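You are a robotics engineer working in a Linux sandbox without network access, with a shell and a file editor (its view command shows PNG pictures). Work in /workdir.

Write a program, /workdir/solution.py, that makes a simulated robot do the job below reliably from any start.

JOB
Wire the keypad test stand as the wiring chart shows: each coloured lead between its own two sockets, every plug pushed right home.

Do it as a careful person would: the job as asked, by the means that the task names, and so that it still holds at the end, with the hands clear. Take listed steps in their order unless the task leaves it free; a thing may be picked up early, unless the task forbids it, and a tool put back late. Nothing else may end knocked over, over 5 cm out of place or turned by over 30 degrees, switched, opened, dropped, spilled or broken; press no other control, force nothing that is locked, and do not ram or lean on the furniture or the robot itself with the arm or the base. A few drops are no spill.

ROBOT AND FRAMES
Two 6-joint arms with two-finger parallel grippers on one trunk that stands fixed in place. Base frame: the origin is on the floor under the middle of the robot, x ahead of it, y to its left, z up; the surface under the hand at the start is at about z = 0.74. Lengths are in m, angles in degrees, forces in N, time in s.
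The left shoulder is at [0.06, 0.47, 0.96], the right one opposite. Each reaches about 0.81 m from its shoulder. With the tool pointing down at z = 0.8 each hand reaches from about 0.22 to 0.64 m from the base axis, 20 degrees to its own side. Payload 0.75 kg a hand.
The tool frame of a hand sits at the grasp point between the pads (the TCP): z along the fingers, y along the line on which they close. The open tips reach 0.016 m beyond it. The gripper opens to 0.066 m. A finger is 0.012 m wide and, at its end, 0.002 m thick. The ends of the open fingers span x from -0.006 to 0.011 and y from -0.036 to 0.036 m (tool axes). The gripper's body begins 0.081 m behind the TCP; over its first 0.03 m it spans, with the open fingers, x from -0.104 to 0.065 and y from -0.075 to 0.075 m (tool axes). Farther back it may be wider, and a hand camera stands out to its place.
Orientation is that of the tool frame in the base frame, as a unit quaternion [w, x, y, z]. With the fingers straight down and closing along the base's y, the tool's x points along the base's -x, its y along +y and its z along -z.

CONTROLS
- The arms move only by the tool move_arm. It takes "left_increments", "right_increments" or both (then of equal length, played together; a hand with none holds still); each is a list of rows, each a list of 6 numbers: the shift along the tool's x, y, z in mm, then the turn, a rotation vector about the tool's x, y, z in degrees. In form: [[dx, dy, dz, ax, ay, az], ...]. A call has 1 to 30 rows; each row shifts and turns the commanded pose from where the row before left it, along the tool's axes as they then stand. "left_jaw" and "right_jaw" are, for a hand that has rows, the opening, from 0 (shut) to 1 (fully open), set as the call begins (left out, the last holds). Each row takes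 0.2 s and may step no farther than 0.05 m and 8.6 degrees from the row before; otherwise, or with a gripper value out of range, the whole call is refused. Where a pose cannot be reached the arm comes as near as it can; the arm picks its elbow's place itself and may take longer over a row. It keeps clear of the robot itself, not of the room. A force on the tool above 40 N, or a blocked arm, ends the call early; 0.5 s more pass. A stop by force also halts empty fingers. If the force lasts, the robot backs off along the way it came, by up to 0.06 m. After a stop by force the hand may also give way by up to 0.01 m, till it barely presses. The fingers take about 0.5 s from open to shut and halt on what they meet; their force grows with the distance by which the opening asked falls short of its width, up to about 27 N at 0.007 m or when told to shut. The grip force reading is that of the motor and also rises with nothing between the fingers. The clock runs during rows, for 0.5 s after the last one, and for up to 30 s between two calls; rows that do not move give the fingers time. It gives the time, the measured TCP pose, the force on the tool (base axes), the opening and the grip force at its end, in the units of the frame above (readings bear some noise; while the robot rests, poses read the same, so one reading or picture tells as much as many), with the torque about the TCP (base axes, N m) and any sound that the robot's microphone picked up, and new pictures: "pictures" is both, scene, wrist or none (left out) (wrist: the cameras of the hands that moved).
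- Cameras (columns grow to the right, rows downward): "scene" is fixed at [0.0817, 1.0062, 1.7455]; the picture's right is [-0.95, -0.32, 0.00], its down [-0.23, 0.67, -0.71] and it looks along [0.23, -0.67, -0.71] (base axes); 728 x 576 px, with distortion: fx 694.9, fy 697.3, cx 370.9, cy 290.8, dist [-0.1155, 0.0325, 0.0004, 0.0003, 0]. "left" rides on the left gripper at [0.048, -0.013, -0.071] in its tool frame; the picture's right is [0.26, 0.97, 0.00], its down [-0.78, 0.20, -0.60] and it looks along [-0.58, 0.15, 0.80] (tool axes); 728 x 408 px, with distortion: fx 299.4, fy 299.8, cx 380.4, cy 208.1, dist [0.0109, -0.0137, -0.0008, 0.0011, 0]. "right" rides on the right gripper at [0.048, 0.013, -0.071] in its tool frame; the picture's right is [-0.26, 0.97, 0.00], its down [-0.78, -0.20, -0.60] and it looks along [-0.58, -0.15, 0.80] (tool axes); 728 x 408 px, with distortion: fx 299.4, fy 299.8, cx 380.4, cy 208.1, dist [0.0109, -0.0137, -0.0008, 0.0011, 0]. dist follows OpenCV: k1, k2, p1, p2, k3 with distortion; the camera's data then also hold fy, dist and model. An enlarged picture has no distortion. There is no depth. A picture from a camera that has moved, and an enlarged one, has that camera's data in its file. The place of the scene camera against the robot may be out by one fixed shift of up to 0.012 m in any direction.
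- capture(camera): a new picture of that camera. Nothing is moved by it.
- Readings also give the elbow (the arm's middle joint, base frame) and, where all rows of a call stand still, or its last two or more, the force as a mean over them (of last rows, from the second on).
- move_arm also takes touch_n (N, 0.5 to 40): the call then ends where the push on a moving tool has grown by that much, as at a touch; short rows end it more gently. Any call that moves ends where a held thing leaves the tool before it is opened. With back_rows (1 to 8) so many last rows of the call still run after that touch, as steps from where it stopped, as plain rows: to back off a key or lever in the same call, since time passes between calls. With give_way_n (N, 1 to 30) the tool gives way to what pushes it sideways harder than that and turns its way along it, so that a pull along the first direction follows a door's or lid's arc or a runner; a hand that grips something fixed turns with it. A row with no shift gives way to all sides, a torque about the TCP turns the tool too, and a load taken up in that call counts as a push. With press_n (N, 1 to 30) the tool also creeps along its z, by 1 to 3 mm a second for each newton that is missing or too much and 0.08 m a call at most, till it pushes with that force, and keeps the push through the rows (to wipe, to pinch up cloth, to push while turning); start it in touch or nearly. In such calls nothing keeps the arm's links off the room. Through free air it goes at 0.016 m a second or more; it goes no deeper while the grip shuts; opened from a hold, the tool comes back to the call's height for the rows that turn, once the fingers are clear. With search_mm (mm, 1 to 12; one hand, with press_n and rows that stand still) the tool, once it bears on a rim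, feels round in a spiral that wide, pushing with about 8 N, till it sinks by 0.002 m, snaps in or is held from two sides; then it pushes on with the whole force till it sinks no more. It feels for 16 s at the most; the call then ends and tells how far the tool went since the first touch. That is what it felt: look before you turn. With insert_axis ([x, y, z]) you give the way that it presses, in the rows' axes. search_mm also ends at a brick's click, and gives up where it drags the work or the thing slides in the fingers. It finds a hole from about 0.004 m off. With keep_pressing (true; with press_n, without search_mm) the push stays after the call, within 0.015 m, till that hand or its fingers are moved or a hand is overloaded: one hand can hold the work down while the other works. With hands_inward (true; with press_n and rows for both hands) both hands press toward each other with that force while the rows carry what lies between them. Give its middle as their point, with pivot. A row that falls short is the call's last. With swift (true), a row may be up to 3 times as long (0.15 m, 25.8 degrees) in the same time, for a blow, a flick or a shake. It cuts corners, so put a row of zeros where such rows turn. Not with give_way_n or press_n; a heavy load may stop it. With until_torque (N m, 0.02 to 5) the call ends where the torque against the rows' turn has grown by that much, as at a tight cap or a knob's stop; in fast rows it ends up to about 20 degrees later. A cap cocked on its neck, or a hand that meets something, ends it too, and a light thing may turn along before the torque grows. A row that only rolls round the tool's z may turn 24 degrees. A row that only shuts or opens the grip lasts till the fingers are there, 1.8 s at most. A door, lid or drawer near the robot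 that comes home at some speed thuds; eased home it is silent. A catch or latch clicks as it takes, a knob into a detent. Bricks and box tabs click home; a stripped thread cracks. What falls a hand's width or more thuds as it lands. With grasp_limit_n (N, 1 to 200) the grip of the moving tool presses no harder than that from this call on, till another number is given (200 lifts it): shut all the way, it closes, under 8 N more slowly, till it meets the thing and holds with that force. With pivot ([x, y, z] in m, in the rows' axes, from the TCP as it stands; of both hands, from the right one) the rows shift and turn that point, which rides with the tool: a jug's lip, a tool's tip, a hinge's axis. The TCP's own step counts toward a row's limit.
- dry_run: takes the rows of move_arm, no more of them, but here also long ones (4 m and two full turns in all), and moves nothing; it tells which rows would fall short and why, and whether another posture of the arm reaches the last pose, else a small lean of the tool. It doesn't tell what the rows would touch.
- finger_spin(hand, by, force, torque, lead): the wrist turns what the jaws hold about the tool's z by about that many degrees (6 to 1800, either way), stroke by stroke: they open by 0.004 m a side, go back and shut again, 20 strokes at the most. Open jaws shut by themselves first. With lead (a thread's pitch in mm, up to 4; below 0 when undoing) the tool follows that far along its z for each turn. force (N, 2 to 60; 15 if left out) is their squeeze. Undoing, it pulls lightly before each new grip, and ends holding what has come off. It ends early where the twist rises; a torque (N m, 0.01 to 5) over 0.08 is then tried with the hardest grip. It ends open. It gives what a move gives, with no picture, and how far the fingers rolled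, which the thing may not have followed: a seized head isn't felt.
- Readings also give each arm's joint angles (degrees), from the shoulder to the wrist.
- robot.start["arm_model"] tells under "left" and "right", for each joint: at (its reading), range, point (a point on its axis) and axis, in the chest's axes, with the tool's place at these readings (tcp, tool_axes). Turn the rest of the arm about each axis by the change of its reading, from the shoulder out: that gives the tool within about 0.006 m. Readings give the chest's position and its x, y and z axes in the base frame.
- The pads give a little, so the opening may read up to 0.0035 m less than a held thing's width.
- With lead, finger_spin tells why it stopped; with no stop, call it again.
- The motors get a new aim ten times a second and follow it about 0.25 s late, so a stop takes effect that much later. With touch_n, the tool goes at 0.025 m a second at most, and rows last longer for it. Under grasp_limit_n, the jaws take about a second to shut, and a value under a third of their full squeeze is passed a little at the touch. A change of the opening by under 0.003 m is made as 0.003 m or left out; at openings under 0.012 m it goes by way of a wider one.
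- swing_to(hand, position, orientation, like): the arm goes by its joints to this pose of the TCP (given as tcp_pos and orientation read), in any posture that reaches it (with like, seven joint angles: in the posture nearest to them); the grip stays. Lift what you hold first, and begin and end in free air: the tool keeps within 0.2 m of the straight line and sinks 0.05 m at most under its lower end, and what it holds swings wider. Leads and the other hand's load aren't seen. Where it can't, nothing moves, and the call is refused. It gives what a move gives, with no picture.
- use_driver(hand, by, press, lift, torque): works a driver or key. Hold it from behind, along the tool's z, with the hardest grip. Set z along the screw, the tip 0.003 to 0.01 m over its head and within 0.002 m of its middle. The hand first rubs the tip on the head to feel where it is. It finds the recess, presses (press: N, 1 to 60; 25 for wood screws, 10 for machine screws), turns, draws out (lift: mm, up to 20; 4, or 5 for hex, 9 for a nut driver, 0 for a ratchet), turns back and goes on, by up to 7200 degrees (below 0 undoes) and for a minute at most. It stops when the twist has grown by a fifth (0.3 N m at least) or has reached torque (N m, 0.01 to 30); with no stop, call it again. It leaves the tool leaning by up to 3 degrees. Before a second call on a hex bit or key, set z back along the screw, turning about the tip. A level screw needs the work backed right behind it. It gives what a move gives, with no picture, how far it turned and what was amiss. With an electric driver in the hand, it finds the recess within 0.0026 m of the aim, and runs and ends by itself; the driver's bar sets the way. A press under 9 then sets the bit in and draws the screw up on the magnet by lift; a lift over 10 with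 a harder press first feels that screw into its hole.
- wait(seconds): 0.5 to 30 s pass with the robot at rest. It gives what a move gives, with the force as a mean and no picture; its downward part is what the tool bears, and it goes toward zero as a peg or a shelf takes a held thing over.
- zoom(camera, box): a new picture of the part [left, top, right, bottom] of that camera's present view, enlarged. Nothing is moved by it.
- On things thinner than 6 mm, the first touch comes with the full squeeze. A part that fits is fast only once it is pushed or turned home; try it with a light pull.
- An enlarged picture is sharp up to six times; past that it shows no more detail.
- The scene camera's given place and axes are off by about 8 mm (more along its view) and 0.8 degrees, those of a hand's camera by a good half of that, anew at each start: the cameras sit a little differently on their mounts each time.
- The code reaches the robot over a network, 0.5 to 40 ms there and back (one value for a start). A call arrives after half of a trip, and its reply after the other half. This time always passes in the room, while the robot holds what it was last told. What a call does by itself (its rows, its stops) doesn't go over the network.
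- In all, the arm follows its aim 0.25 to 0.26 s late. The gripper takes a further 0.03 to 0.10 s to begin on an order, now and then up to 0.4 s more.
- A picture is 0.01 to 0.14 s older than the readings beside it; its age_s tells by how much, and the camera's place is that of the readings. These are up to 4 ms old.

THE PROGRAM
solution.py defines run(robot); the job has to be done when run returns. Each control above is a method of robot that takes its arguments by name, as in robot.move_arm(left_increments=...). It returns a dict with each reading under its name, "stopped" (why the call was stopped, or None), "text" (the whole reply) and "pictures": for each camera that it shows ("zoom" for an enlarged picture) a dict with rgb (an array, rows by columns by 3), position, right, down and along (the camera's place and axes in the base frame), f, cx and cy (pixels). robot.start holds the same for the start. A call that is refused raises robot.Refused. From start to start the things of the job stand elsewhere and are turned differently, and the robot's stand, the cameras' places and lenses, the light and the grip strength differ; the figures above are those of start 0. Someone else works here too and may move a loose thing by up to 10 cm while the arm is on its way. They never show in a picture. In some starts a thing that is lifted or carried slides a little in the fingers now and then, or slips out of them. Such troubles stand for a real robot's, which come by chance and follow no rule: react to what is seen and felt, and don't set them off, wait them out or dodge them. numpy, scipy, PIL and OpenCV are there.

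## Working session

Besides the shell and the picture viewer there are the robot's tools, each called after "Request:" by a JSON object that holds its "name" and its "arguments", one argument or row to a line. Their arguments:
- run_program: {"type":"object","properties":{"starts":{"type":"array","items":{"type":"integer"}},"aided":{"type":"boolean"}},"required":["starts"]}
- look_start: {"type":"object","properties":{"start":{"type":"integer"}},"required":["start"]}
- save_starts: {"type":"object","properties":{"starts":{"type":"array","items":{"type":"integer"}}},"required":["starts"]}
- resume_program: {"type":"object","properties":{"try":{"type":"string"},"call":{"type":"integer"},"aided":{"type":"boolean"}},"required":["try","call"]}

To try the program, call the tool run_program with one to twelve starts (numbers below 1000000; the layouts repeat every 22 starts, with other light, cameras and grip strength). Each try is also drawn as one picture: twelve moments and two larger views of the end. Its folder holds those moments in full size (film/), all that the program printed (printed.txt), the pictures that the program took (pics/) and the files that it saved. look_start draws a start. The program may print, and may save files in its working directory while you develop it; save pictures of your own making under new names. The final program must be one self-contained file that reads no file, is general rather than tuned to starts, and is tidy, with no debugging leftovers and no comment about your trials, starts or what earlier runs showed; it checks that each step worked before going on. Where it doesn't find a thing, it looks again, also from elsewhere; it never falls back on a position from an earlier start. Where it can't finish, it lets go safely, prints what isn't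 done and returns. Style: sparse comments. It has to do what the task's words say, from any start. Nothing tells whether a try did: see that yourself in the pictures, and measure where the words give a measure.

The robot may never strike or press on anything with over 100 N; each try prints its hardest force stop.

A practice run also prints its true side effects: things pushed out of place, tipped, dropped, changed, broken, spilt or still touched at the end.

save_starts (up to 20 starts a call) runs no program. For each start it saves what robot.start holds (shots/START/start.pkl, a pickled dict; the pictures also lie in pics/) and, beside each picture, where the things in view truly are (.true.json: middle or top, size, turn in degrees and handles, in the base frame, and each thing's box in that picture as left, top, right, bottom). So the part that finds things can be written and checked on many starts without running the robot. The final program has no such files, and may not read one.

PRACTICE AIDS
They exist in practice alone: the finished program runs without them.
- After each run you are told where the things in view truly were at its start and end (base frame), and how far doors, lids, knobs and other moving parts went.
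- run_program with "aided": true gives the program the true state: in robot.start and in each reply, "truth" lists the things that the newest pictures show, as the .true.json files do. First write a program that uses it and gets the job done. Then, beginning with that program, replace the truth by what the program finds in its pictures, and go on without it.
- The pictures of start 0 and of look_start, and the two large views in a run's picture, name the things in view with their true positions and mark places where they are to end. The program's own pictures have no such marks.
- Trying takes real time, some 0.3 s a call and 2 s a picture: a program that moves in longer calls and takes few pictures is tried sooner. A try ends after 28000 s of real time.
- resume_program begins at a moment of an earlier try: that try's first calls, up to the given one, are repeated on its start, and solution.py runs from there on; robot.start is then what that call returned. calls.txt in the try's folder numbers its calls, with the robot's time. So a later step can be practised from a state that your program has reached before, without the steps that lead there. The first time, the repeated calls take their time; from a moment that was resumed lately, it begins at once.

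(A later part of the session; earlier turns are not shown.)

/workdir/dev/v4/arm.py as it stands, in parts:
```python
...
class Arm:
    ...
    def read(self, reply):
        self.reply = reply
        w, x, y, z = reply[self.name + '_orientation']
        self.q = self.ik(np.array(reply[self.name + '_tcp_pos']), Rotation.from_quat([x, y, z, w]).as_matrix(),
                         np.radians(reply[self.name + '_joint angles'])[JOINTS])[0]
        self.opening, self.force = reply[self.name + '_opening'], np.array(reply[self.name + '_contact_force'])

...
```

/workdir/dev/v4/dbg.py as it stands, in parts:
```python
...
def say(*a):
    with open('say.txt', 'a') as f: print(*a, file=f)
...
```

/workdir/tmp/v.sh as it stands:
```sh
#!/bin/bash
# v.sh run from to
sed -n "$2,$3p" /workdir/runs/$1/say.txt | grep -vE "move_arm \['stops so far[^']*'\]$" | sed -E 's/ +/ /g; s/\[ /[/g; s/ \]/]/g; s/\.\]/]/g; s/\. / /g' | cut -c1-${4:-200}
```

Request:
{"name": "run_program", "arguments": {
  "starts": [24,28,30,32,34,39],
  "aided": true
}}

```text
start 24: the program ran to its end; ended at 380 s after 315 calls; force stops 0; side effects: none; picture: runs/017_start24/film.png
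truly, at the start (base frame, m): black test lead middle [0.333, 0.387, 0.743]; black plug middle [0.446, 0.369, 0.746], turned -123.0 degrees; black plug middle [0.397, 0.293, 0.746], turned -123.0 degrees; red test lead middle [0.339, 0.226, 0.743]; red plug middle [0.452, 0.231, 0.746], turned -110.0 degrees; red plug middle [0.421, 0.147, 0.746], turned -110.0 degrees; green test lead middle [0.306, 0.082, 0.743]; green plug middle [0.419, 0.098, 0.746], turned -105.0 degrees; green plug middle [0.395, 0.011, 0.746], turned -105.0 degrees; yellow test lead middle [0.327, -0.123, 0.743]; yellow plug middle [0.435, -0.084, 0.746], turned -93.0 degrees; yellow plug middle [0.43, -0.174, 0.746], turned -93.0 degrees; blue test lead middle [0.469, -0.277, 0.743]; blue plug middle [0.582, -0.263, 0.746], turned -106.0 degrees; blue plug middle [0.557, -0.349, 0.746], turned -106.0 degrees; red test weight middle [0.33, 0.525, 0.748], turned -90.0 degrees
truly, at the end (base frame, m): black test lead middle [0.405, 0.136, 0.768]; black plug middle [0.49, 0.036, 0.776], turned -91.0 degrees; black plug middle [0.49, 0.225, 0.776], turned -90.0 degrees; red test lead middle [0.391, 0.193, 0.758]; red plug middle [0.49, 0.267, 0.776], turned -90.0 degrees; red plug middle [0.49, 0.119, 0.776], turned -90.0 degrees; green test lead middle [0.389, 0.118, 0.759]; green plug middle [0.49, 0.183, 0.776], turned -90.0 degrees; green plug middle [0.489, 0.077, 0.776], turned -90.0 degrees; yellow test lead middle [0.387, -0.08, 0.758]; yellow plug middle [0.49, -0.049, 0.776], turned -90.0 degrees; yellow plug middle [0.49, -0.113, 0.776], turned -90.0 degrees; blue test lead middle [0.39, -0.079, 0.762]; blue plug middle [0.49, -0.007, 0.776], turned -90.0 degrees; blue plug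 middle [0.49, -0.155, 0.776], turned -90.0 degrees; red test weight middle [0.33, 0.525, 0.748], turned -90.0 degrees

start 28: the program ran to its end; ended at 343 s after 297 calls; force stops 0; side effects: none; picture: runs/017_start28/film.png
truly, at the start (base frame, m): black test lead middle [0.349, 0.469, 0.743]; black plug middle [0.463, 0.459, 0.746], turned -118.0 degrees; black plug middle [0.42, 0.379, 0.746], turned -118.0 degrees; red test lead middle [0.24, 0.165, 0.743]; red plug middle [0.353, 0.183, 0.747], turned -104.0 degrees; red plug middle [0.331, 0.096, 0.746], turned -104.0 degrees; green test lead middle [0.325, 0.166, 0.743]; green plug middle [0.432, 0.203, 0.746], turned -94.0 degrees; green plug middle [0.426, 0.113, 0.746], turned -94.0 degrees; yellow test lead middle [0.298, -0.106, 0.743]; yellow plug middle [0.39, -0.039, 0.746], turned -77.0 degrees; yellow plug middle [0.41, -0.127, 0.746], turned -77.0 degrees; blue test lead middle [0.386, -0.215, 0.743]; blue plug middle [0.5, -0.229, 0.746], turned -121.0 degrees; blue plug middle [0.454, -0.307, 0.746], turned -121.0 degrees; red test weight middle [0.33, 0.575, 0.748], turned -90.0 degrees
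truly, at the end (base frame, m): black test lead middle [0.406, 0.18, 0.775]; black plug middle [0.49, 0.085, 0.776], turned -91.0 degrees; black plug middle [0.49, 0.275, 0.776], turned -90.0 degrees; red test lead middle [0.391, 0.244, 0.76]; red plug middle [0.49, 0.317, 0.776], turned -90.0 degrees; red plug middle [0.49, 0.169, 0.776], turned -90.0 degrees; green test lead middle [0.388, 0.179, 0.758]; green plug middle [0.49, 0.233, 0.776], turned -91.0 degrees; green plug middle [0.49, 0.127, 0.776], turned -90.0 degrees; yellow test lead middle [0.387, -0.033, 0.758]; yellow plug middle [0.49, 0.001, 0.776], turned -90.0 degrees; yellow plug middle [0.49, -0.063, 0.776], turned -90.0 degrees; blue test lead middle [0.39, -0.032, 0.762]; blue plug middle [0.49, 0.043, 0.776], turned -89.0 degrees; blue plug middle [0.49, -0.105, 0.776], turned -89.0 degrees; red test weight middle [0.33, 0.575, 0.748], turned -90.0 degrees

start 30: the program ran to its end; ended at 420 s after 337 calls; force stops 0; side effects: none; picture: runs/017_start30/film.png
truly, at the start (base frame, m): black test lead middle [0.315, 0.432, 0.743]; black plug middle [0.429, 0.43, 0.746], turned -114.0 degrees; black plug middle [0.392, 0.348, 0.746], turned -114.0 degrees; red test lead middle [0.249, 0.137, 0.744]; red plug middle [0.319, 0.237, 0.746], turned -56.0 degrees; red plug middle [0.35, 0.155, 0.747], turned -51.0 degrees; green test lead middle [0.275, 0.044, 0.744]; green plug middle [0.37, 0.087, 0.746], turned -94.0 degrees; green plug middle [0.388, 0.003, 0.746], turned -91.0 degrees; yellow test lead middle [0.272, -0.145, 0.743]; yellow plug middle [0.364, -0.077, 0.746], turned -77.0 degrees; yellow plug middle [0.384, -0.165, 0.746], turned -77.0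 degrees; blue test lead middle [0.419, -0.357, 0.743]; blue plug middle [0.502, -0.279, 0.746], turned -70.0 degrees; blue plug middle [0.533, -0.363, 0.746], turned -70.0 degrees; wiring chart middle [0.725, -0.008, 0.873], turned -95.0 degrees
truly, at the end (base frame, m): black test lead middle [0.353, 0.137, 0.768]; black plug middle [0.44, 0.035, 0.776], turned -90.0 degrees; black plug middle [0.44, 0.225, 0.776], turned -89.0 degrees; red test lead middle [0.341, 0.19, 0.758]; red plug middle [0.44, 0.267, 0.776], turned -90.0 degrees; red plug middle [0.44, 0.119, 0.776], turned -90.0 degrees; green test lead middle [0.339, 0.122, 0.759]; green plug middle [0.44, 0.183, 0.776], turned -90.0 degrees; green plug middle [0.44, 0.077, 0.776], turned -90.0 degrees; yellow test lead middle [0.337, -0.071, 0.763]; yellow plug middle [0.44, -0.049, 0.776], turned -90.0 degrees; yellow plug middle [0.44, -0.113, 0.776], turned -90.0 degrees; blue test lead middle [0.35, -0.088, 0.768]; blue plug middle [0.44, -0.155, 0.776], turned -90.0 degrees; blue plug middle [0.44, -0.007, 0.776], turned -90.0 degrees; red test weight middle [0.28, 0.525, 0.748], turned -90.0 degrees

start 32: the program ran to its end; ended at 398 s after 317 calls; force stops 0; side effects: none; picture: runs/017_start32/film.png
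truly, at the start (base frame, m): black test lead middle [0.253, 0.344, 0.743]; black plug middle [0.365, 0.36, 0.746], turned -105.0 degrees; black plug middle [0.342, 0.274, 0.746], turned -105.0 degrees; red test lead middle [0.345, 0.193, 0.743]; red plug middle [0.453, 0.226, 0.746], turned -96.0 degrees; red plug middle [0.444, 0.137, 0.746], turned -96.0 degrees; green test lead middle [0.341, -0.069, 0.743]; green plug middle [0.44, -0.013, 0.746], turned -84.0 degrees; green plug middle [0.449, -0.102, 0.746], turned -84.0 degrees; yellow test lead middle [0.251, -0.094, 0.743]; yellow plug middle [0.357, -0.061, 0.747], turned -91.0 degrees; yellow plug middle [0.356, -0.13, 0.746], turned -89.0 degrees; blue test lead middle [0.308, -0.228, 0.743]; blue plug middle [0.423, -0.222, 0.746], turned -107.0 degrees; blue plug middle [0.39, -0.305, 0.746], turned -111.0 degrees
truly, at the end (base frame, m): black test lead middle [0.411, 0.137, 0.768]; black plug middle [0.49, 0.035, 0.776], turned -91.0 degrees; black plug middle [0.49, 0.225, 0.776], turned -90.0 degrees; red test lead middle [0.391, 0.191, 0.757]; red plug middle [0.49, 0.267, 0.776], turned -90.0 degrees; red plug middle [0.49, 0.119, 0.776], turned -90.0 degrees; green test lead middle [0.399, 0.133, 0.774]; green plug middle [0.49, 0.077, 0.776], turned -90.0 degrees; green plug middle [0.49, 0.183, 0.776], turned -90.0 degrees; yellow test lead middle [0.387, -0.083, 0.758]; yellow plug middle [0.49, -0.049, 0.776], turned -90.0 degrees; yellow plug middle [0.49, -0.113, 0.776], turned -90.0 degrees; blue test lead middle [0.39, -0.081, 0.763]; blue plug middle [0.49, -0.007, 0.776], turned -89.0 degrees; blue plug middle [0.49, -0.155, 0.776], turned -90.0 degrees; red test weight middle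 [0.33, 0.525, 0.748], turned -90.0 degrees

start 34: the program ran to its end; ended at 388 s after 323 calls; force stops 0; side effects: none; picture: runs/017_start34/film.png
truly, at the start (base frame, m): black test lead middle [0.47, 0.353, 0.743]; black plug middle [0.569, 0.409, 0.746], turned -84.0 degrees; black plug middle [0.578, 0.319, 0.746], turned -84.0 degrees; red test lead middle [0.286, 0.209, 0.743]; red plug middle [0.392, 0.25, 0.746], turned -92.0 degrees; red plug middle [0.389, 0.16, 0.746], turned -92.0 degrees; green test lead middle [0.3, 0.027, 0.743]; green plug middle [0.41, 0.057, 0.746], turned -98.0 degrees; green plug middle [0.397, -0.031, 0.746], turned -99.0 degrees; yellow test lead middle [0.271, -0.026, 0.744]; yellow plug middle [0.377, 0.015, 0.746], turned -89.0 degrees; yellow plug middle [0.375, -0.072, 0.746], turned -94.0 degrees; blue test lead middle [0.241, -0.132, 0.742]; blue plug middle [0.355, -0.128, 0.746], turned -111.0 degrees; blue plug middle [0.323, -0.211, 0.746], turned -111.0 degrees; red test weight middle [0.33, 0.525, 0.748], turned -90.0 degrees
truly, at the end (base frame, m): black test lead middle [0.408, 0.126, 0.777]; black plug middle [0.49, 0.035, 0.776], turned -90.0 degrees; black plug middle [0.49, 0.225, 0.776], turned -89.0 degrees; red test lead middle [0.391, 0.194, 0.757]; red plug middle [0.49, 0.267, 0.776], turned -90.0 degrees; red plug middle [0.49, 0.119, 0.776], turned -91.0 degrees; green test lead middle [0.388, 0.13, 0.758]; green plug middle [0.49, 0.183, 0.776], turned -90.0 degrees; green plug middle [0.49, 0.077, 0.776], turned -90.0 degrees; yellow test lead middle [0.387, -0.08, 0.758]; yellow plug middle [0.49, -0.049, 0.776], turned -90.0 degrees; yellow plug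 middle [0.49, -0.113, 0.776], turned -90.0 degrees; blue test lead middle [0.391, -0.083, 0.759]; blue plug middle [0.49, -0.007, 0.776], turned -91.0 degrees; blue plug middle [0.49, -0.155, 0.776], turned -90.0 degrees; red test weight middle [0.33, 0.525, 0.748], turned -90.0 degrees

start 39: the program ran to its end; ended at 379 s after 319 calls; force stops 0; side effects: none; picture: runs/017_start39/film.png
truly, at the start (base frame, m): black test lead middle [0.365, 0.378, 0.743]; black plug middle [0.441, 0.463, 0.746], turned -65.0 degrees; black plug middle [0.479, 0.382, 0.746], turned -65.0 degrees; red test lead middle [0.265, 0.188, 0.743]; red plug middle [0.339, 0.275, 0.746], turned -63.0 degrees; red plug middle [0.379, 0.195, 0.746], turned -63.0 degrees; green test lead middle [0.243, 0.035, 0.743]; green plug middle [0.333, 0.103, 0.746], turned -76.0 degrees; green plug middle [0.355, 0.016, 0.746], turned -76.0 degrees; yellow test lead middle [0.29, -0.004, 0.744]; yellow plug middle [0.387, 0.057, 0.746], turned -81.0 degrees; yellow plug middle [0.4, -0.032, 0.746], turned -81.0 degrees; blue test lead middle [0.293, -0.266, 0.743]; blue plug middle [0.389, -0.205, 0.746], turned -81.0 degrees; blue plug middle [0.403, -0.294, 0.746], turned -81.0 degrees; wiring chart middle [0.718, 0.085, 0.873], turned -84.0 degrees
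truly, at the end (base frame, m): black test lead middle [0.354, 0.186, 0.77]; black plug middle [0.44, 0.085, 0.776], turned -90.0 degrees; black plug middle [0.44, 0.275, 0.776], turned -90.0 degrees; red test lead middle [0.341, 0.241, 0.757]; red plug middle [0.44, 0.317, 0.776], turned -90.0 degrees; red plug middle [0.44, 0.169, 0.776], turned -90.0 degrees; green test lead middle [0.339, 0.17, 0.759]; green plug middle [0.44, 0.233, 0.776], turned -90.0 degrees; green plug middle [0.44, 0.127, 0.776], turned -90.0 degrees; yellow test lead middle [0.337, -0.032, 0.758]; yellow plug middle [0.44, 0.001, 0.776], turned -90.0 degrees; yellow plug middle [0.44, -0.063, 0.776], turned -90.0 degrees; blue test lead middle [0.34, -0.032, 0.762]; blue plug middle [0.44, 0.043, 0.776], turned -90.0 degrees; blue plug middle [0.44, -0.105, 0.776], turned -89.0 degrees; red test weight middle [0.28, 0.575, 0.748], turned -90.0 degrees
```

```bash
cd /workdir; python tmp/sum.py 017; for s in 24 28 30 32 34 39; do echo == $s; grep -E "TOW|   cord|pinned|closed 0.00[0-7]" runs/017_start$s/say.txt | sed -E 's/np.float64//; s/array//g; s/ +/ /g' | cut -c1-210; done; grep -h "seated" runs/017_start*/say.txt | awk '{print $(NF-3)}' | sort -n | uniq -c | tr '\n' ';'; grep -h "rest" -B1 runs/017_start*/say.txt | grep "tip" | sed -E 's/.*\[\(\[([0-9.]+),.*/\1/' | sort | uniq -c
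```

```text
017_start24 yel78/58 p19x4 | yel8/103 MISS p21x8 | blu69/173 TOW | gre24/189 p21x5 | gre4/232 b p24x9 | blu69/287 b p21x5 | blu9/335 p19x4 | red03/375 p24x7 | red3/422 p24x7 | bla15/468 MISS p22x8 | bla5/535 b p24x7 | che/586 | DONE [0, 1, 2, 3, 4, 5, 6, 7, 8, 9] Coun 

017_start28 X redgre:gre | yel78/67 b p22x6 | yel7/116 b p19x4 | blu69/162 TOW | blu69/178 b p19x4 | blu9/223 p21x5 | red03/267 p22x6 | red3/314 p26x11 | gre24/370 p19x4 | gre2/410 p24x8 | bla15/458 p22x6 | bla5/502 p24x7 | che/552 | DONE [0, 1, 2, 3, 4, 5, 6, 7, 8, 9] Coun 

017_start30 red03/61 p26x12 | red0/117 p24x7 | gre24/167 p24x7 | gre2/215 TOW | gre2/236 p24x8 | bla15/286 p21x5 | bla5/330 b p24x8 | yel78/386 p21x5 | yel7/429 p21x5 | blu69/475 TOW | blu69/491 TOW !!blue cord cannot be taken | blu69/500 p22x6 | blu6/552 TOW | blu6/582 b p19x4 | che/627 | DONE [0, 1, 2, 3, 4, 5, 6, 7, 8, 9] Coun 

017_start32 X yelgre:gre | red03/61 p24x7 | red0/109 p24x9 | bla15/163 p19x4 | bla5/203 p21x5 | yel78/245 slide14 p21x5 | yel7/289 slide-28 b p24x8 | gre24/348 p19x4 | gre2/389 TOW | gre2/410 TOW | gre2/431 p21x5 | blu69/477 b p26x10 | blu9/543 p22x6 | che/587 | DONE [0, 1, 2, 3, 4, 5, 6, 7, 8, 9] Coun 

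017_start34 X yelgre:gre | red03/64 p21x5 | red3/108 p21x5 | yel78/150 p22x6 | yel7/195 b p19x4 | gre24/237 p24x7 | gre4/288 p21x5 | bla15/338 TOW | bla15/354 p22x6 | bla5/402 MISS MISS b p21x9 | blu69/491 p22x6 | blu6/540 slide35 !!blue was missed | blu6/555 b p22x6 | che/604 | DONE [0, 1, 2, 3, 4, 5, 6, 7, 8, 9] Coun 

017_start39 X yelgre:gre | red03/61 p24x9 | red0/111 p24x8 | yel78/159 p21x5 | yel7/202 p21x5 | gre24/249 p28x13 | gre4/310 b p28x14 | bla15/376 TOW | bla15/392 MISS p21x7 | bla5/456 p21x5 | blu69/502 b p24x7 | blu9/555 p19x4 | che/595 | DONE [0, 1, 2, 3, 4, 5, 6, 7, 8, 9] Coun 

== 24
 TOW [ 0.087 -0.295 0.006] cover 0 call 86 ((2.35), 'right', ([-0.022, -0.263, 0.002]), -7, 20, ([-0.198, -0.216, 0.018]), ([-0.086, -0.247, 0.006]), -15)
 cord -0.005000000000000008 0.8774953
 closed 0.0021 33.2 [-0.4316 -0.3115 1.1007]
== 28
 TOW [ 0.005 -0.313 0.006] cover 0 call 80 ((2.03), 'right', ([-0.041, -0.286, 0.002]), -30, 20, ([-0.121, -0.264, 0.018]), ([-0.068, -0.282, 0.006]), -19)
 cord -0.008000000000000005 0.9234844
 closed 0.003 32.9 [-1.2667 1.8073 2.3186]
== 30
 TOW [-0.053 0.07 0.006] cover 0 call 108 ((3.08), 'left', ([-0.174, 0.115, 0.002]), 21, 20, ([-0.205, 0.008, 0.018]), ([-0.081, 0.063, 0.006]), 24)
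 cord -0.0020000000000000104 0.8974481
 closed 0.0017 33.1 [ 0.328 0.7557 -1.4714]
 TOW [ 0.06 -0.308 0.006] cover 0 call 238 ((1.54), 'right', ([ 0.01 , -0.326, 0.002]), 20, 8, ([-0.125, -0.29 , 0.017]), ([-0.073, -0.301, 0.006]), -12)
 cord -0.0010000000000000113 0.88502145
 closed 0.0023 32.9 [ 1.3655 1.2016 -0.7295]
 TOW [ 0.053 -0.382 0.006] cover 0 call 248 None
 TOW [ 0.04 -0.385 0.006] cover 0 call 285 ((1.85), 'right', ([-0.037, -0.353, 0.002]), -17, 8, ([-0.143, -0.325, 0.017]), ([-0.063, -0.349, 0.006]), -17)
 cord -0.0010000000000000113 0.8843082
 closed 0.0023 32.5 [ 0.6906 0.1184 -1.0563]
== 32
 pinned? yellow 0.11810000000000001
 TOW [-0.064 -0.139 0.006] cover 0.12309999999999999 call 197 ((7.25), 'right', ([-0.181, -0.058, 0.002]), -50, 8, ([-0.181, -0.009, 0.017]), ([-0.088, -0.117, 0.006]), -49)
 cord -0.0010000000000000113 0.8539339
 closed 0.0029 33.2 [-2.0431 0.1824 0.8917]
 pinned? yellow 0.06309999999999999
 TOW [-0.088 -0.122 0.006] cover 0.06309999999999999 call 208 ((2.09), 'right', ([-0.146, -0.05 , 0.002]), -39, 8, ([-0.241, 0.005, 0.017]), ([-0.167, -0.051, 0.006]), -37)
 cord 0.000999999999999987 0.8968957
 closed 0.0026 32.9 [ 0.0124 -1.9254 0.9237]
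 pinned? yellow 0
== 34
 pinned? yellow 0
 TOW [0.089 0.29 0.006] cover 0 call 168 ((2.61), 'left', ([-0.063, 0.276, 0.002]), -15, 8, ([-0.237, 0.23 , 0.017]), ([-0.087, 0.261, 0.006]), 12)
 cord -0.0030000000000000096 0.9314857
 closed 0.0029 33.5 [ 0.2837 -1.1942 -0.326 ]
== 39
 pinned? yellow 0
 TOW [0.036 0.31 0.006] cover 0 call 187 ((2.18), 'left', ([-0.012, 0.288, 0.002]), 25, 8, ([-0.118, 0.259, 0.017]), ([-0.067, 0.274, 0.006]), 16)
 cord -0.004000000000000009 0.9293837
 closed 0.0018 33.4 [-0.4306 1.2961 -2.1626]
      1 -2.8;      1 -2.6;      1 -0.8;      2 -0.6;     11 -0.4;     18 -0.2;     13 0.0;      4 0.2;      2 0.4;      1 0.6;      1 0.8;      4 2.0;      1 2.2;      1 0.432
     20 0.44
      1 0.476
      2 0.478
      1 0.483
      1 0.489
     39 0.49
```

```bash
cd /workdir && cat tmp/ins.py | head -20; python tmp/ins.py 017_start39 249 376; grep -h "seated" runs/017_start*/say.txt | awk '$(NF-3)>0.5 || $(NF-3)<-1' | sed -E 's/ +/ /g'; grep -h "closed" runs/01[67]*/say.txt | awk '$2>0.009{print FILENAME, $3}' | awk '{print int($NF)}' | sort -n | uniq -c | tr '\n' ';'
```

```text
import re,sys
run,a,b=sys.argv[1],int(sys.argv[2]),int(sys.argv[3])
L=open(f'/workdir/runs/{run}/say.txt').read().split('\n')[a-1:b]; out=[]
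for i,l in enumerate(L):
    if l.startswith('====='): out.append('\n'+l[6:])
    if l.startswith('   closed'): out.append('grip '+l.split()[2])
    if l.startswith('   seated'): out.append('\n '+' '.join(l.split()[1:]))
    if 'stopped in' in l: out.append('STOP'+l.split('stopped in row')[1][:3])
    if l.startswith('   push'):
        t=L[i+1]; n=[float(v) for v in re.findall(r'-?\d+\.?\d*',t)]; w=l.split()
        out.append('%s%s: %.1f(%.1f,%.1f) F%.0f,%.0f,%.0f %s%s'%(w[1],'' if float(w[2])==float(w[3])==0 else '[%g,%g]'%(float(w[2]),float(w[3])),n[0],n[1],n[2],-n[5],n[6],n[7],'x%d y%+d p%+d'%(round(n[-5]*1000)%50-40,n[-2]+90,n[-1]-90) if len(n)>8 else '',' SNAP' if 'snap' in t else ''))
print(' | '.join(out))

green [2, 4] call 122 | grip 32.9 | 5: 3.0(0.3,-1.0) F6,0,-1 x-10 y+0 p-2 | 10: 4.6(0.4,-0.7) F11,2,-4 x-9 y-1 p-2 | 15: 7.3(0.8,0.2) F15,1,-2 x-6 y-1 p-4 | 19: 8.7(0.3,-0.5) F21,4,2 x-6 y-1 p-3 | 21: 8.7(0.3,-0.6) F24,2,1 x-5 y-1 p-4 | 22[0,-3]: 9.6(0.4,-0.3) F25,2,1 x-5 y-1 p-3 | 24: 9.8(0.5,-0.4) F29,-0,-4 x-5 y-1 p-3 | 24[0,-5]: 11.4(0.6,-1.2) F23,2,4 x-4 y-1 p-2 | 24[0,3]: 11.8(0.3,-1.2) F25,3,-4 x-3 y-1 p-2 | 26[0,-3]: 14.2(0.4,-0.7) F24,2,-1 x-2 y+0 p-2 | 26[-4,0]: 15.1(0.4,-0.7) F27,7,-3 x-1 y+0 p-2 | 26[4,0]: 16.4(0.4,-0.8) F25,-3,0 x0 y+0 p-2 SNAP | 28[0,-2]: 16.6(0.4,-0.8) F27,0,-0 x0 y+0 p-2 SNAP | 
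green [4] call 153 | grip 32.9 | 5: 3.8(0.9,-1.5) F6,1,-1 x-10 y+0 p-3 | 10: 4.8(0.6,-1.3) F11,3,-5 x-9 y-1 p-3 | 15: 8.0(0.6,-1.0) F17,2,-1 x-6 y-1 p-4 | 19: 8.4(0.5,-1.2) F24,6,1 x-6 y-1 p-4 | 21: 8.5(0.5,-1.4) F26,1,-2 x-6 y-1 p-4 | 22[0,-3]: 8.9(0.4,-1.4) F26,1,3 x-5 y-1 p-4 | 24: 9.0(0.5,-1.4) F30,2,-4 x-5 y-1 p-4 | 24[0,-5]: 10.7(0.3,-1.9) F26,1,0 x-4 y-1 p-2 | 24[0,3]: 11.2(0.3,-2.1) F29,2,-6 x-4 y-1 p-2 | 26[0,-3]: 11.2(0.2,-2.1) F29,1,1 x-4 y-1 p-2 | 26[-4,0]: 11.3(0.3,-2.4) F31,8,-5 x-4 y-1 p-2 | STOP 1  | STOP 2  | 26[4,0]: 11.1(0.5,-1.9) F1,2,-0 x-4 y-1 p-2 | 28[0,-2]: 15.4(0.7,-2.6) F25,-2,-5 x0 y-1 p-2 SNAP | STOP 1  | 28[0,2]: 15.1(0.7,-1.8) F2,1,0 x0 y-1 p-2 SNAP | 
black [1, 5] call 185
 seated 1 black left 15 88 0.59 [-2. -0.7 4.8] [0.997 0.003 0.079] gap -2.6 0.13 call 297
 seated 4 green left 15 138 0.74 [ 0.5 0.2 -0.4] [1. 0.002 0.022] gap 0.6 0.50 call 303
 seated 5 black left 20 110 0.63 [ 0.3 0.3 -2.8] [ 0.999 -0.02 -0.041] gap 2.2 0.48 call 305
 seated 5 black right 20 123 0.66 [-0.2 0. -1.5] [ 1. -0.002 0.008] gap 2.0 0.50 call 325
 seated 1 black left 15 82 0.56 [ 0.3 0.4 -1.8] [1. 0.009 0.015] gap 2.0 0.50 call 314
 seated 5 black left 20 125 0.69 [ 0.9 0. -2.9] [ 1. -0.004 -0.011] gap 0.8 0.50 call 312
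 seated 1 black left 15 83 0.56 [-0.1 0.4 -2.5] [1. 0.011 0.011] gap 2.0 0.50 call 320
 seated 5 black left 15 143 0.76 [1. 0.6 3.1] [ 0.992 -0.025 0.123] gap -2.8 0.49 call 308
 seated 1 black left 15 91 0.60 [-0.1 1.8 -3.5] [1. 0.005 0.013] gap 2.0 0.50 call 316
      1 30;     81 32;     98 33;
```

```bash
cd /workdir && cat > tmp/st.py <<'E'
import re,sys,glob,numpy as np
rows=[]
for d in sorted(sum([glob.glob(f'/workdir/runs/{r}*') for r in sys.argv[1:]],[])):
    L=open(d+'/say.txt').read().split('\n'); cur=None
    for i,l in enumerate(L):
        if l.startswith('===== check'): break
        if l.startswith(('left t','right t')): arm=l.split()[0]; 
        if l.startswith(('left t','right t')) and ' move ' in l: q=[float(v) for v in re.findall(r'-?\d+\.?\d*',l.split('q [')[1].split(']')[0])]
        if l.startswith('refit'): sx=float(l.split('[')[1].split()[0])
        if l.startswith('   push'):
            t=L[i+1]; w=l.split(); n=[float(v) for v in re.findall(r'-?\d+\.?\d*',t)]
            T=re.findall(r'\(\[([^\]]*)\], ([-\d.]+), ([-\d.]+)\)',t); T=[x for x in T if float(x[0].split(',')[0])>sx-0.04]
            if w[1]=='5': cur=dict(run=d[-11:],arm=arm,sx=round(sx,2),q=q,s=[],snap=None,line=i); rows.append(cur)
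            if cur is not None and T:
                cur['s'].append((float(w[1]),n[0],n[1],n[2],n[3],n[4],-n[5],n[6],n[7],round((float(T[0][0].split(',')[0])-sx+0.016)*1000),float(T[0][1])+90,float(T[0][2])-90))
                if 'snap' in t and cur['snap'] is None: cur['snap']=len(cur['s'])
rows=[r for r in rows if r['snap'] and r['snap']>2]
if __name__=='__main__':
  np.set_printoptions(precision=1,suppress=True,linewidth=200)
  print('n',len(rows),np.bincount([r['snap'] for r in rows]))
  for arm in ('left','right'):
    for lo,hi in ((3,3),(4,5),(6,7),(8,20)):
        R=[r for r in rows if r['arm']==arm and lo<=r['snap']<=hi]
        if not R: continue
        print(arm,lo,hi,len(R),'sx %.3f'%np.mean([r['sx'] for r in R]),'q',np.mean([r['q'] for r in R],0))
        for k in (0,1,2,3):
            S=np.array([r['s'][k] for r in R if r['snap']>k+1 or k<2])
            if len(S): print('    ',S[0,0],'tip',S[:,1:4].mean(0),'ax',S[:,4:6].mean(0),'F',S[:,6:9].mean(0),'true x,yaw,pitch',S[:,9:].mean(0),'sd',S[:,9:].std(0))
E
python tmp/st.py 016 017
```

```text
n 174 [ 0  0  0 30 50 28 27 13 14  6  3  1  1  1]
left 3 3 15 sx 0.504 q [ 44.3  37.6  89.5 -14.5  41.3  56.1]
     5.0 tip [ 4.6 -0.2 -0.2] ax [-0.1  0.1] F [7.1 1.  2.1] true x,yaw,pitch [-5.9 -0.3  0.1] sd [4.1 0.6 0.9]
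     10.0 tip [8.6 0.  0.2] ax [-0.2  0.4] F [11.2  0.6 -1.5] true x,yaw,pitch [-2.  -0.3  0. ] sd [3.8 0.6 1.2]
left 4 5 45 sx 0.504 q [ 40.2  34.2  94.9 -14.   40.2  51.3]
     5.0 tip [ 3.1 -0.1 -0.2] ax [-0.1 -0.1] F [7.3 0.6 2.4] true x,yaw,pitch [-8.3 -0.6 -0.1] sd [3.2 0.6 1.2]
     10.0 tip [ 6.6 -0.   0.3] ax [-0.2  0.3] F [ 8.9 -0.  -3. ] true x,yaw,pitch [-4.8 -0.8  0. ] sd [3.  0.7 1.3]
     15.0 tip [ 9.4 -0.1  0.5] ax [-0.3  0.3] F [15.6  1.4 -0.2] true x,yaw,pitch [-2.  -0.8 -0.5] sd [3.  0.8 1. ]
     19.0 tip [ 9.7 -0.2  0.9] ax [-0.3  0.2] F [19.   1.8  1.4] true x,yaw,pitch [-1.2 -1.2 -0.1] sd [2.4 0.6 1. ]
left 6 7 35 sx 0.510 q [ 38.8  33.6  97.1 -16.1  38.1  52.2]
     5.0 tip [ 3.3 -0.1 -0. ] ax [-0.1 -0.1] F [6.3 0.5 1.1] true x,yaw,pitch [-8.6 -0.3 -0.6] sd [2.6 0.7 1.4]
     10.0 tip [ 5.7 -0.   0.2] ax [-0.2  0.1] F [ 9.5  0.1 -2.6] true x,yaw,pitch [-6.3 -0.5 -0.8] sd [2.7 0.8 1.5]
     15.0 tip [ 8.  -0.   0.4] ax [-0.2  0.2] F [14.8  1.1 -1.1] true x,yaw,pitch [-4.  -0.6 -1.3] sd [2.3 0.8 1.4]
     19.0 tip [ 9.4 -0.1  0.3] ax [-0.3  0.2] F [19.8  2.   0.4] true x,yaw,pitch [-2.8 -0.6 -1.4] sd [2.5 0.9 1.4]
left 8 20 18 sx 0.479 q [ 43.7  32.5  98.4 -15.9  39.1  56.7]
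     5.0 tip [ 2.8  0.1 -0.3] ax [-0.1 -0.1] F [ 5.8  0.2 -0.3] true x,yaw,pitch [-10.1  -0.1  -1.7] sd [3.  0.7 1. ]
     10.0 tip [ 4.5  0.3 -0. ] ax [-0.2  0.1] F [ 9.3  0.4 -3.7] true x,yaw,pitch [-8.4 -0.2 -2.1] sd [3.1 0.8 1.1]
     15.0 tip [7.2 0.4 0.2] ax [-0.3  0.2] F [14.2  0.9 -1.6] true x,yaw,pitch [-5.7 -0.2 -2.7] sd [2.9 0.9 1.6]
     19.0 tip [ 8.7  0.3 -0. ] ax [-0.3  0.2] F [20.3  2.9  0.2] true x,yaw,pitch [-4.6 -0.3 -2.6] sd [3.1 1.  1.5]
right 3 3 15 sx 0.488 q [ 54.1  43.2  80.1 -23.1  43.7  67.8]
     5.0 tip [ 5.4 -0.  -0.2] ax [0.1 0.2] F [ 5.5 -0.2  1.1] true x,yaw,pitch [-5.7  0.3  0.6] sd [3.3 0.7 0.9]
     10.0 tip [ 9.1  0.1 -0.2] ax [0.  0.2] F [11.5 -2.1 -0.9] true x,yaw,pitch [-2.   0.1  0.5] sd [3.1 0.6 1. ]
right 4 5 33 sx 0.500 q [ 51.5  42.8  80.7 -19.9  43.7  64. ]
     5.0 tip [ 3.9  0.2 -0.3] ax [ 0. -0.] F [ 6.9 -1.   1.1] true x,yaw,pitch [-7.8  0.1  0.5] sd [3.2 0.5 0.7]
     10.0 tip [7.4 0.  0. ] ax [0.1 0.2] F [10.1 -0.1 -2.1] true x,yaw,pitch [-4.4  0.5  0.3] sd [3.3 0.7 1. ]
     15.0 tip [ 9.7  0.2 -0. ] ax [0.2 0.2] F [16.6 -1.9 -0.2] true x,yaw,pitch [-2.1  0.6  0.5] sd [3.5 0.5 0.9]
     19.0 tip [10.5  0.2 -0. ] ax [0.2 0.2] F [20.2 -1.1 -0.6] true x,yaw,pitch [-1.9  0.6  0.2] sd [3.4 0.7 0.9]
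right 6 7 5 sx 0.496 q [ 54.2  47.2  72.4 -19.2  45.8  67.2]
     5.0 tip [ 2.9  0.9 -0.4] ax [ 0.1 -0. ] F [ 8.1 -0.6  0.9] true x,yaw,pitch [-11.   -0.2   0.4] sd [3.  0.4 1.4]
     10.0 tip [6.6 0.1 0.1] ax [0.1 0.3] F [10.7  2.2 -2.2] true x,yaw,pitch [-7.4  0.2 -0.2] sd [3.9 1.  1.2]
     15.0 tip [8.9 0.2 0.5] ax [0.3 0.3] F [17.2 -2.4 -0.5] true x,yaw,pitch [-5.2  0.4 -1.2] sd [2.4 0.5 1.7]
     19.0 tip [ 9.9  0.6 -0.2] ax [0.5 0.2] F [18.2 -2.6  1.8] true x,yaw,pitch [-4.4  0.4 -0.2] sd [2.3 0.5 1.9]
right 8 20 8 sx 0.505 q [ 52.8  46.6  73.2 -17.9  45.8  64.2]
     5.0 tip [ 3.4  0.1 -0.3] ax [ 0.1 -0.1] F [ 6.1 -0.1  0.9] true x,yaw,pitch [-8.5  0.1 -0.1] sd [4.3 0.6 1.7]
     10.0 tip [ 5.6 -0.1  0.1] ax [0.2 0.1] F [10.4 -0.3 -2. ] true x,yaw,pitch [-6.2  0.5 -0.6] sd [4.2 0.7 1.6]
     15.0 tip [ 8.4 -0.1  0.4] ax [0.2 0.2] F [16.4 -1.5 -1.3] true x,yaw,pitch [-3.5  0.8 -1.1] sd [3.7 1.  1.6]
     19.0 tip [9.4 0.  0.2] ax [0.3 0.2] F [14.9 -2.3  1.3] true x,yaw,pitch [-2.6  0.6 -1.1] sd [3.5 0.9 1.8]
```

```bash
cd /workdir && cat > tmp/st2.py <<'E'
import re,sys,glob,numpy as np
rows=[]
for d in sorted(sum([glob.glob(f'/workdir/runs/{r}*') for r in sys.argv[1:]],[])):
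    L=open(d+'/say.txt').read().split('\n'); tips=[]; cur=None
    log=open(d+'/say.txt').read(); sx=float(re.findall(r'refit \[ ?([\d.]+)',log)[-1]); sy=float(re.findall(r'refit \[ ?[\d.]+ +([\d.]+)',log)[-1]); sy=0.035+0.05*round((sy-0.035)/0.05); sx=0.456+0.05*round((sx-0.456)/0.05)
    Y=sy+np.array([0.232, 0.190, 0.148, 0.084, 0.042, 0, -0.042, -0.084, -0.148, -0.190, -0.232])
    for i,l in enumerate(L):
        if l.startswith('===== check'): break
        if l.startswith(('left t','right t')): arm=l.split()[0]
        if l.startswith('      tip'):
            n=[float(v) for v in re.findall(r'-?\d+\.?\d*',l)]
            T=[([float(v) for v in x[0].split(',')],float(x[1]),float(x[2])) for x in re.findall(r'\(\[([^\]]*)\], ([-\d.]+), ([-\d.]+)\)',l)]; T=[t for t in T if t[0][0]>sx-0.05]
            if T and -4.5<n[0]<-0.5: c,yaw,t=T[0]; last=(n[1],n[2],n[3],n[4],(c[1]-Y[abs(Y-c[1]).argmin()])*1000,(c[2]-0.776)*1000,yaw+90,t-90)
        if l.startswith('   push 5 '): cur=dict(arm=arm,free=last,n=0,miss=False,snap=False,run=d[-11:],line=i); rows.append(cur)
        if l.startswith('   push') and cur and not cur['snap']: cur['n']+=1
        if 'heard: snap' in l and cur: cur['snap']=True; cur['n']+=1
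        if l.startswith('MISS'): cur['miss']=True
np.set_printoptions(precision=2,suppress=True,linewidth=200)
print('cols: est y,z, est yaw,pitch | true y,z,yaw,pitch')
for arm in ('left','right'):
    for name,f in (('3',lambda r:r['n']<=3),('4-5',lambda r:4<=r['n']<=5),('6-7',lambda r:6<=r['n']<=7),('8+',lambda r:r['n']>7)):
        S=np.array([r['free'] for r in rows if r['arm']==arm and not r['miss'] and f(r)]); print(arm,name,len(S),S.mean(0),'sd',S[:,4:].std(0))
for r in rows:
    if r['miss']: print(r['run'],r['arm'],np.array(r['free']))
E
python tmp/st2.py 016 017
```

```text
cols: est y,z, est yaw,pitch | true y,z,yaw,pitch
left 3 15 [ 0.06 -0.07 -0.03 -0.11  0.07 -0.07 -0.13 -0.33] sd [0.93 1.24 0.5  0.7 ]
left 4-5 45 [-0.   -0.24 -0.04 -0.09  0.22 -0.44 -0.47 -0.13] sd [0.84 1.42 0.62 1.15]
left 6-7 35 [ 0.15 -0.39 -0.06 -0.07  0.4  -0.11 -0.2  -0.83] sd [0.9  1.47 0.79 1.21]
left 8+ 24 [-0.22 -0.46 -0.03 -0.03 -0.29  0.67  0.21 -1.83] sd [0.79 1.55 0.71 1.03]
right 3 15 [ 0.14  0.56  0.08 -0.05  0.07  0.47  0.2   0.27] sd [1.   1.41 0.4  0.77]
right 4-5 33 [ 0.07 -0.19  0.11 -0.03 -0.15 -0.27  0.33  0.39] sd [0.99 1.24 0.59 0.65]
right 6-7 5 [-0.02 -0.14 -0.14 -0.14 -0.    0.2  -0.2   0.  ] sd [0.   0.98 0.4  0.63]
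right 8+ 8 [-1.12 -1.45  0.03 -0.18 -1.13 -1.   -0.12 -0.38] sd [2.09 2.06 0.6  1.11]
016_start23 left [ 0.7  0.   0.4 -0.2  0.  -2.   0.   1. ]
016_start28 left [ 0.8 -1.6  0.4 -0.3  1.   2.   1.   0. ]
016_start30 left [-0.6  0.2 -0.2  0.1  0.   0.   0.   0. ]
016_start33 right [ 0.   0.1  0.2 -0.1 -0.   0.   0.   0. ]
016_start33 left [-0.1 -0.1 -0.1  0.   0.   0.   0.  -1. ]
016_start37 left [-0.3 -0.9 -0.1 -0.1  0.  -1.   0.   0. ]
016_start38 left [-1.4 -2.5 -0.2 -0.7 -1.  -4.  -1.   1. ]
016_start39 left [ 0.6 -0.9 -0.2 -0.1  0.   1.   0.  -2. ]
017_start24 right [-2.  -3.6  0.  -0.7 -3.  -4.   1.   0. ]
017_start24 left [ 0.6  0.3  0.1  0.2  1.  -1.  -1.   2. ]
017_start34 left [-0.4 -0.6  0.3 -0.3 -1.  -1.   1.  -1. ]
017_start34 left [-0.3  0.2 -0.2 -0.   0.   0.   0.  -1. ]
017_start39 left [-0.7 -0.8 -0.2 -0.5  0.  -2.   0.   1. ]
```

```bash
cd /workdir && for r in 017_start24 016_start38 016_start28; do n=$(grep -n "^MISS" runs/$r/say.txt | head -1 | cut -d: -f1); m=$(head -$n runs/$r/say.txt | grep -n "first" | tail -1 | cut -d: -f1); echo $r; tmp/v.sh $r $m $n 175 | grep -E "creep" | cut -d' ' -f4- | sed 's/ open.*//'; done; python - <<'E'
import re,glob,numpy as np,collections
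c=collections.Counter(); e=[]
for d in glob.glob('/workdir/runs/01[67]*'):
    L=open(d+'/say.txt').read().split('\n'); k=None
    for l in L:
        if l.startswith('   held'): k=[]
        if l.startswith('      tip') and k is not None: k.append([float(v) for v in re.findall(r'-?\d+\.?\d*',l)[:3]])
        if l.startswith('   push 5') and k: c[len(k)-1]+=1; e.append(np.abs(k[-2][1:]).max()); k=None
print(c,np.histogram(e,[0,.4,.7,1,1.5,2,3,9])[0])
E
```

```text
017_start24
creep 4 way [-2.27 -0.42 0.22 2.02 -0.63 -4.83] err [0 0.33 0.48 -0.02 -0.48 0.05] mm [-1.9 -1.5 -5.2] F [2.1 1.1 -1.6]
creep 2 way [-0.39 0.12 -1.41 0.32 0.82 -0.65] err [0.18 -0.18 -0.01 -0.17 0.15 0.27] mm [-0.6 1 1.8] F [-3.4 -2.7 0.6]
creep 1 way [-0.3 0.36 -0.34 0.24 -0 -0.47] err [0.06 -0.26 -0.26 0.12 0.26 0.24] mm [0.6 1.5 3.6] F [-4.1 -2.8 -0.1]
creep 3 way [-0.11 0.34 0.09 -0.09 -0.2 -0.34] err [-0.25 0.09 -0.07 0.59 -0.33 -0.79] mm [1.1 0.2 -0.6] F [0 0.6 1.1]
creep 4 way [-0.18 0.55 -1.19 -0.34 0.84 0.1] err [0.24 0.03 0.51 0.02 0.49 0.07] mm [-4.8 -1.9 -3.1] F [-7 -4 1.8]
016_start38
creep 3 way [-0.91 0.63 1.06 -6.72 -4.35 5.02] err [0.15 -0.03 -0.09 0.33 0.05 -0.11] mm [-0.3 -1.6 0.5] F [1 -1 1]
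creep 3 way [-0.56 0.35 -0.63 -0.33 0.06 -0.55] err [-0.2 0.15 -0.14 0.09 0.28 0.01] mm [0.5 1.8 -0.8] F [-3.6 1.2 1]
creep 2 way [0.09 0.01 -0.18 0.13 -0.17 -0.34] err [-0.02 -0.02 -0.01 -0.06 -0.33 -0.06] mm [0.9 -0.8 0.4] F [-2.8 1.7 0.6]
creep 1 way [-0.03 0.09 -0.14 0.16 0.38 -0.09] err [0.07 -0.06 0.14 -0.37 -0.14 0.39] mm [-0.3 -0.1 0.1] F [-2 1.4 0.8]
creep 3 way [-0.46 0.63 -1.27 1.13 0.54 -1.54] err [0.45 0.03 0.31 0.42 0.39 -0.18] mm [-4.8 -1.4 -2.1] F [-8.1 1.6 2.3]
016_start28
creep 3 way [-1.92 0.83 -3.25 4.25 3.33 -5.96] err [-0.18 -0.08 0.03 0.24 -0.12 -0.68] mm [0.6 0.7 0.5] F [-2.7 0.5 0.2]
creep 2 way [-0.08 0.48 -0.57 -0.68 -0.48 0.47] err [0.01 -0.12 0.05 0.38 0.13 -0.61] mm [-0.7 -0.4 0.5] F [-2.7 0.9 1]
creep 1 way [-0.1 0.29 -0.39 -0.27 0.02 0.42] err [-0.04 0.32 -0.29 0.14 0.09 -0.35] mm [0.8 -0.2 -1.3] F [-2.3 0.6 1]
creep 2 way [0 -0.24 0.13 -0.09 -0.02 0.26] err [-0.12 0.21 -0.04 0.31 0.02 0.02] mm [-0.3 0.6 -1.5] F [2.3 -1.8 -2.2]
creep 3 way [0.09 -0.14 -0.1 -0.27 0.04 -0.09] err [0.21 -0.19 0.1 -0.97 -0.26 0.95] mm [0.9 -0.6 1.4] F [1.2 0.3 -1.4]
creep 4 way [-0.48 0.74 -1.17 1.29 0.73 -1.55] err [0.32 -0.27 0.33 0.33 0.42 0.05] mm [-3.8 -1.3 0.3] F [-4.8 0.7 1.4]
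Counter({2: 85, 4: 71, 3: 32}) [43 76 23 19 11 10  6]
```

```bash
cd /workdir && ls dev dev/v4 tmp | head -80 && wc -l dev/*.py && cat dev/mk.sh
```

```text
dev:
arm.py
base.py
dbg.py
main.py
main1.py
mk.sh
old
plan.py
probe_old.py
t.py
test2.py
test2head.py
v1
v2
v3
v4
vis.py

dev/v4:
arm.py
dbg.py
main.py
plan.py
vis.py

tmp:
V.pkl
a.pkl
a.png
a.txt
an1.py
an10.py
an11.py
an12.py
an13.py
an14.py
an2.py
an3.py
an4.py
an5.py
an6.py
an7.py
an8.py
an9.py
b.pkl
b.png
b.txt
b1.py
c.png
cmp.py
d1.py
d2.py
d3.py
d4.py
f1.py
f2.py
f3.py
f4.py
flex.pkl
flex.py
ins.py
k1.py
lay.py
lib.py
ly.py
o.png
o2.png
p1.py
pk.py
plugfits.pkl
rp.py
sc0.png
sc1.png
sc2.png
sc3.png
sh.py
sheet.py
solution_v2.py
st.py
   242 dev/arm.py
    84 dev/base.py
    20 dev/dbg.py
   655 dev/main.py
   136 dev/main1.py
   121 dev/plan.py
   104 dev/probe_old.py
    30 dev/t.py
    39 dev/test2.py
    30 dev/test2head.py
   443 dev/vis.py
  1904 total
#!/bin/bash
cd /workdir; cat dev/vis.py dev/arm.py dev/plan.py dev/dbg.py dev/main.py "$@" > solution.py; python -m py_compile solution.py && wc -l solution.py; python -m pyflakes solution.py 2>/dev/null
```

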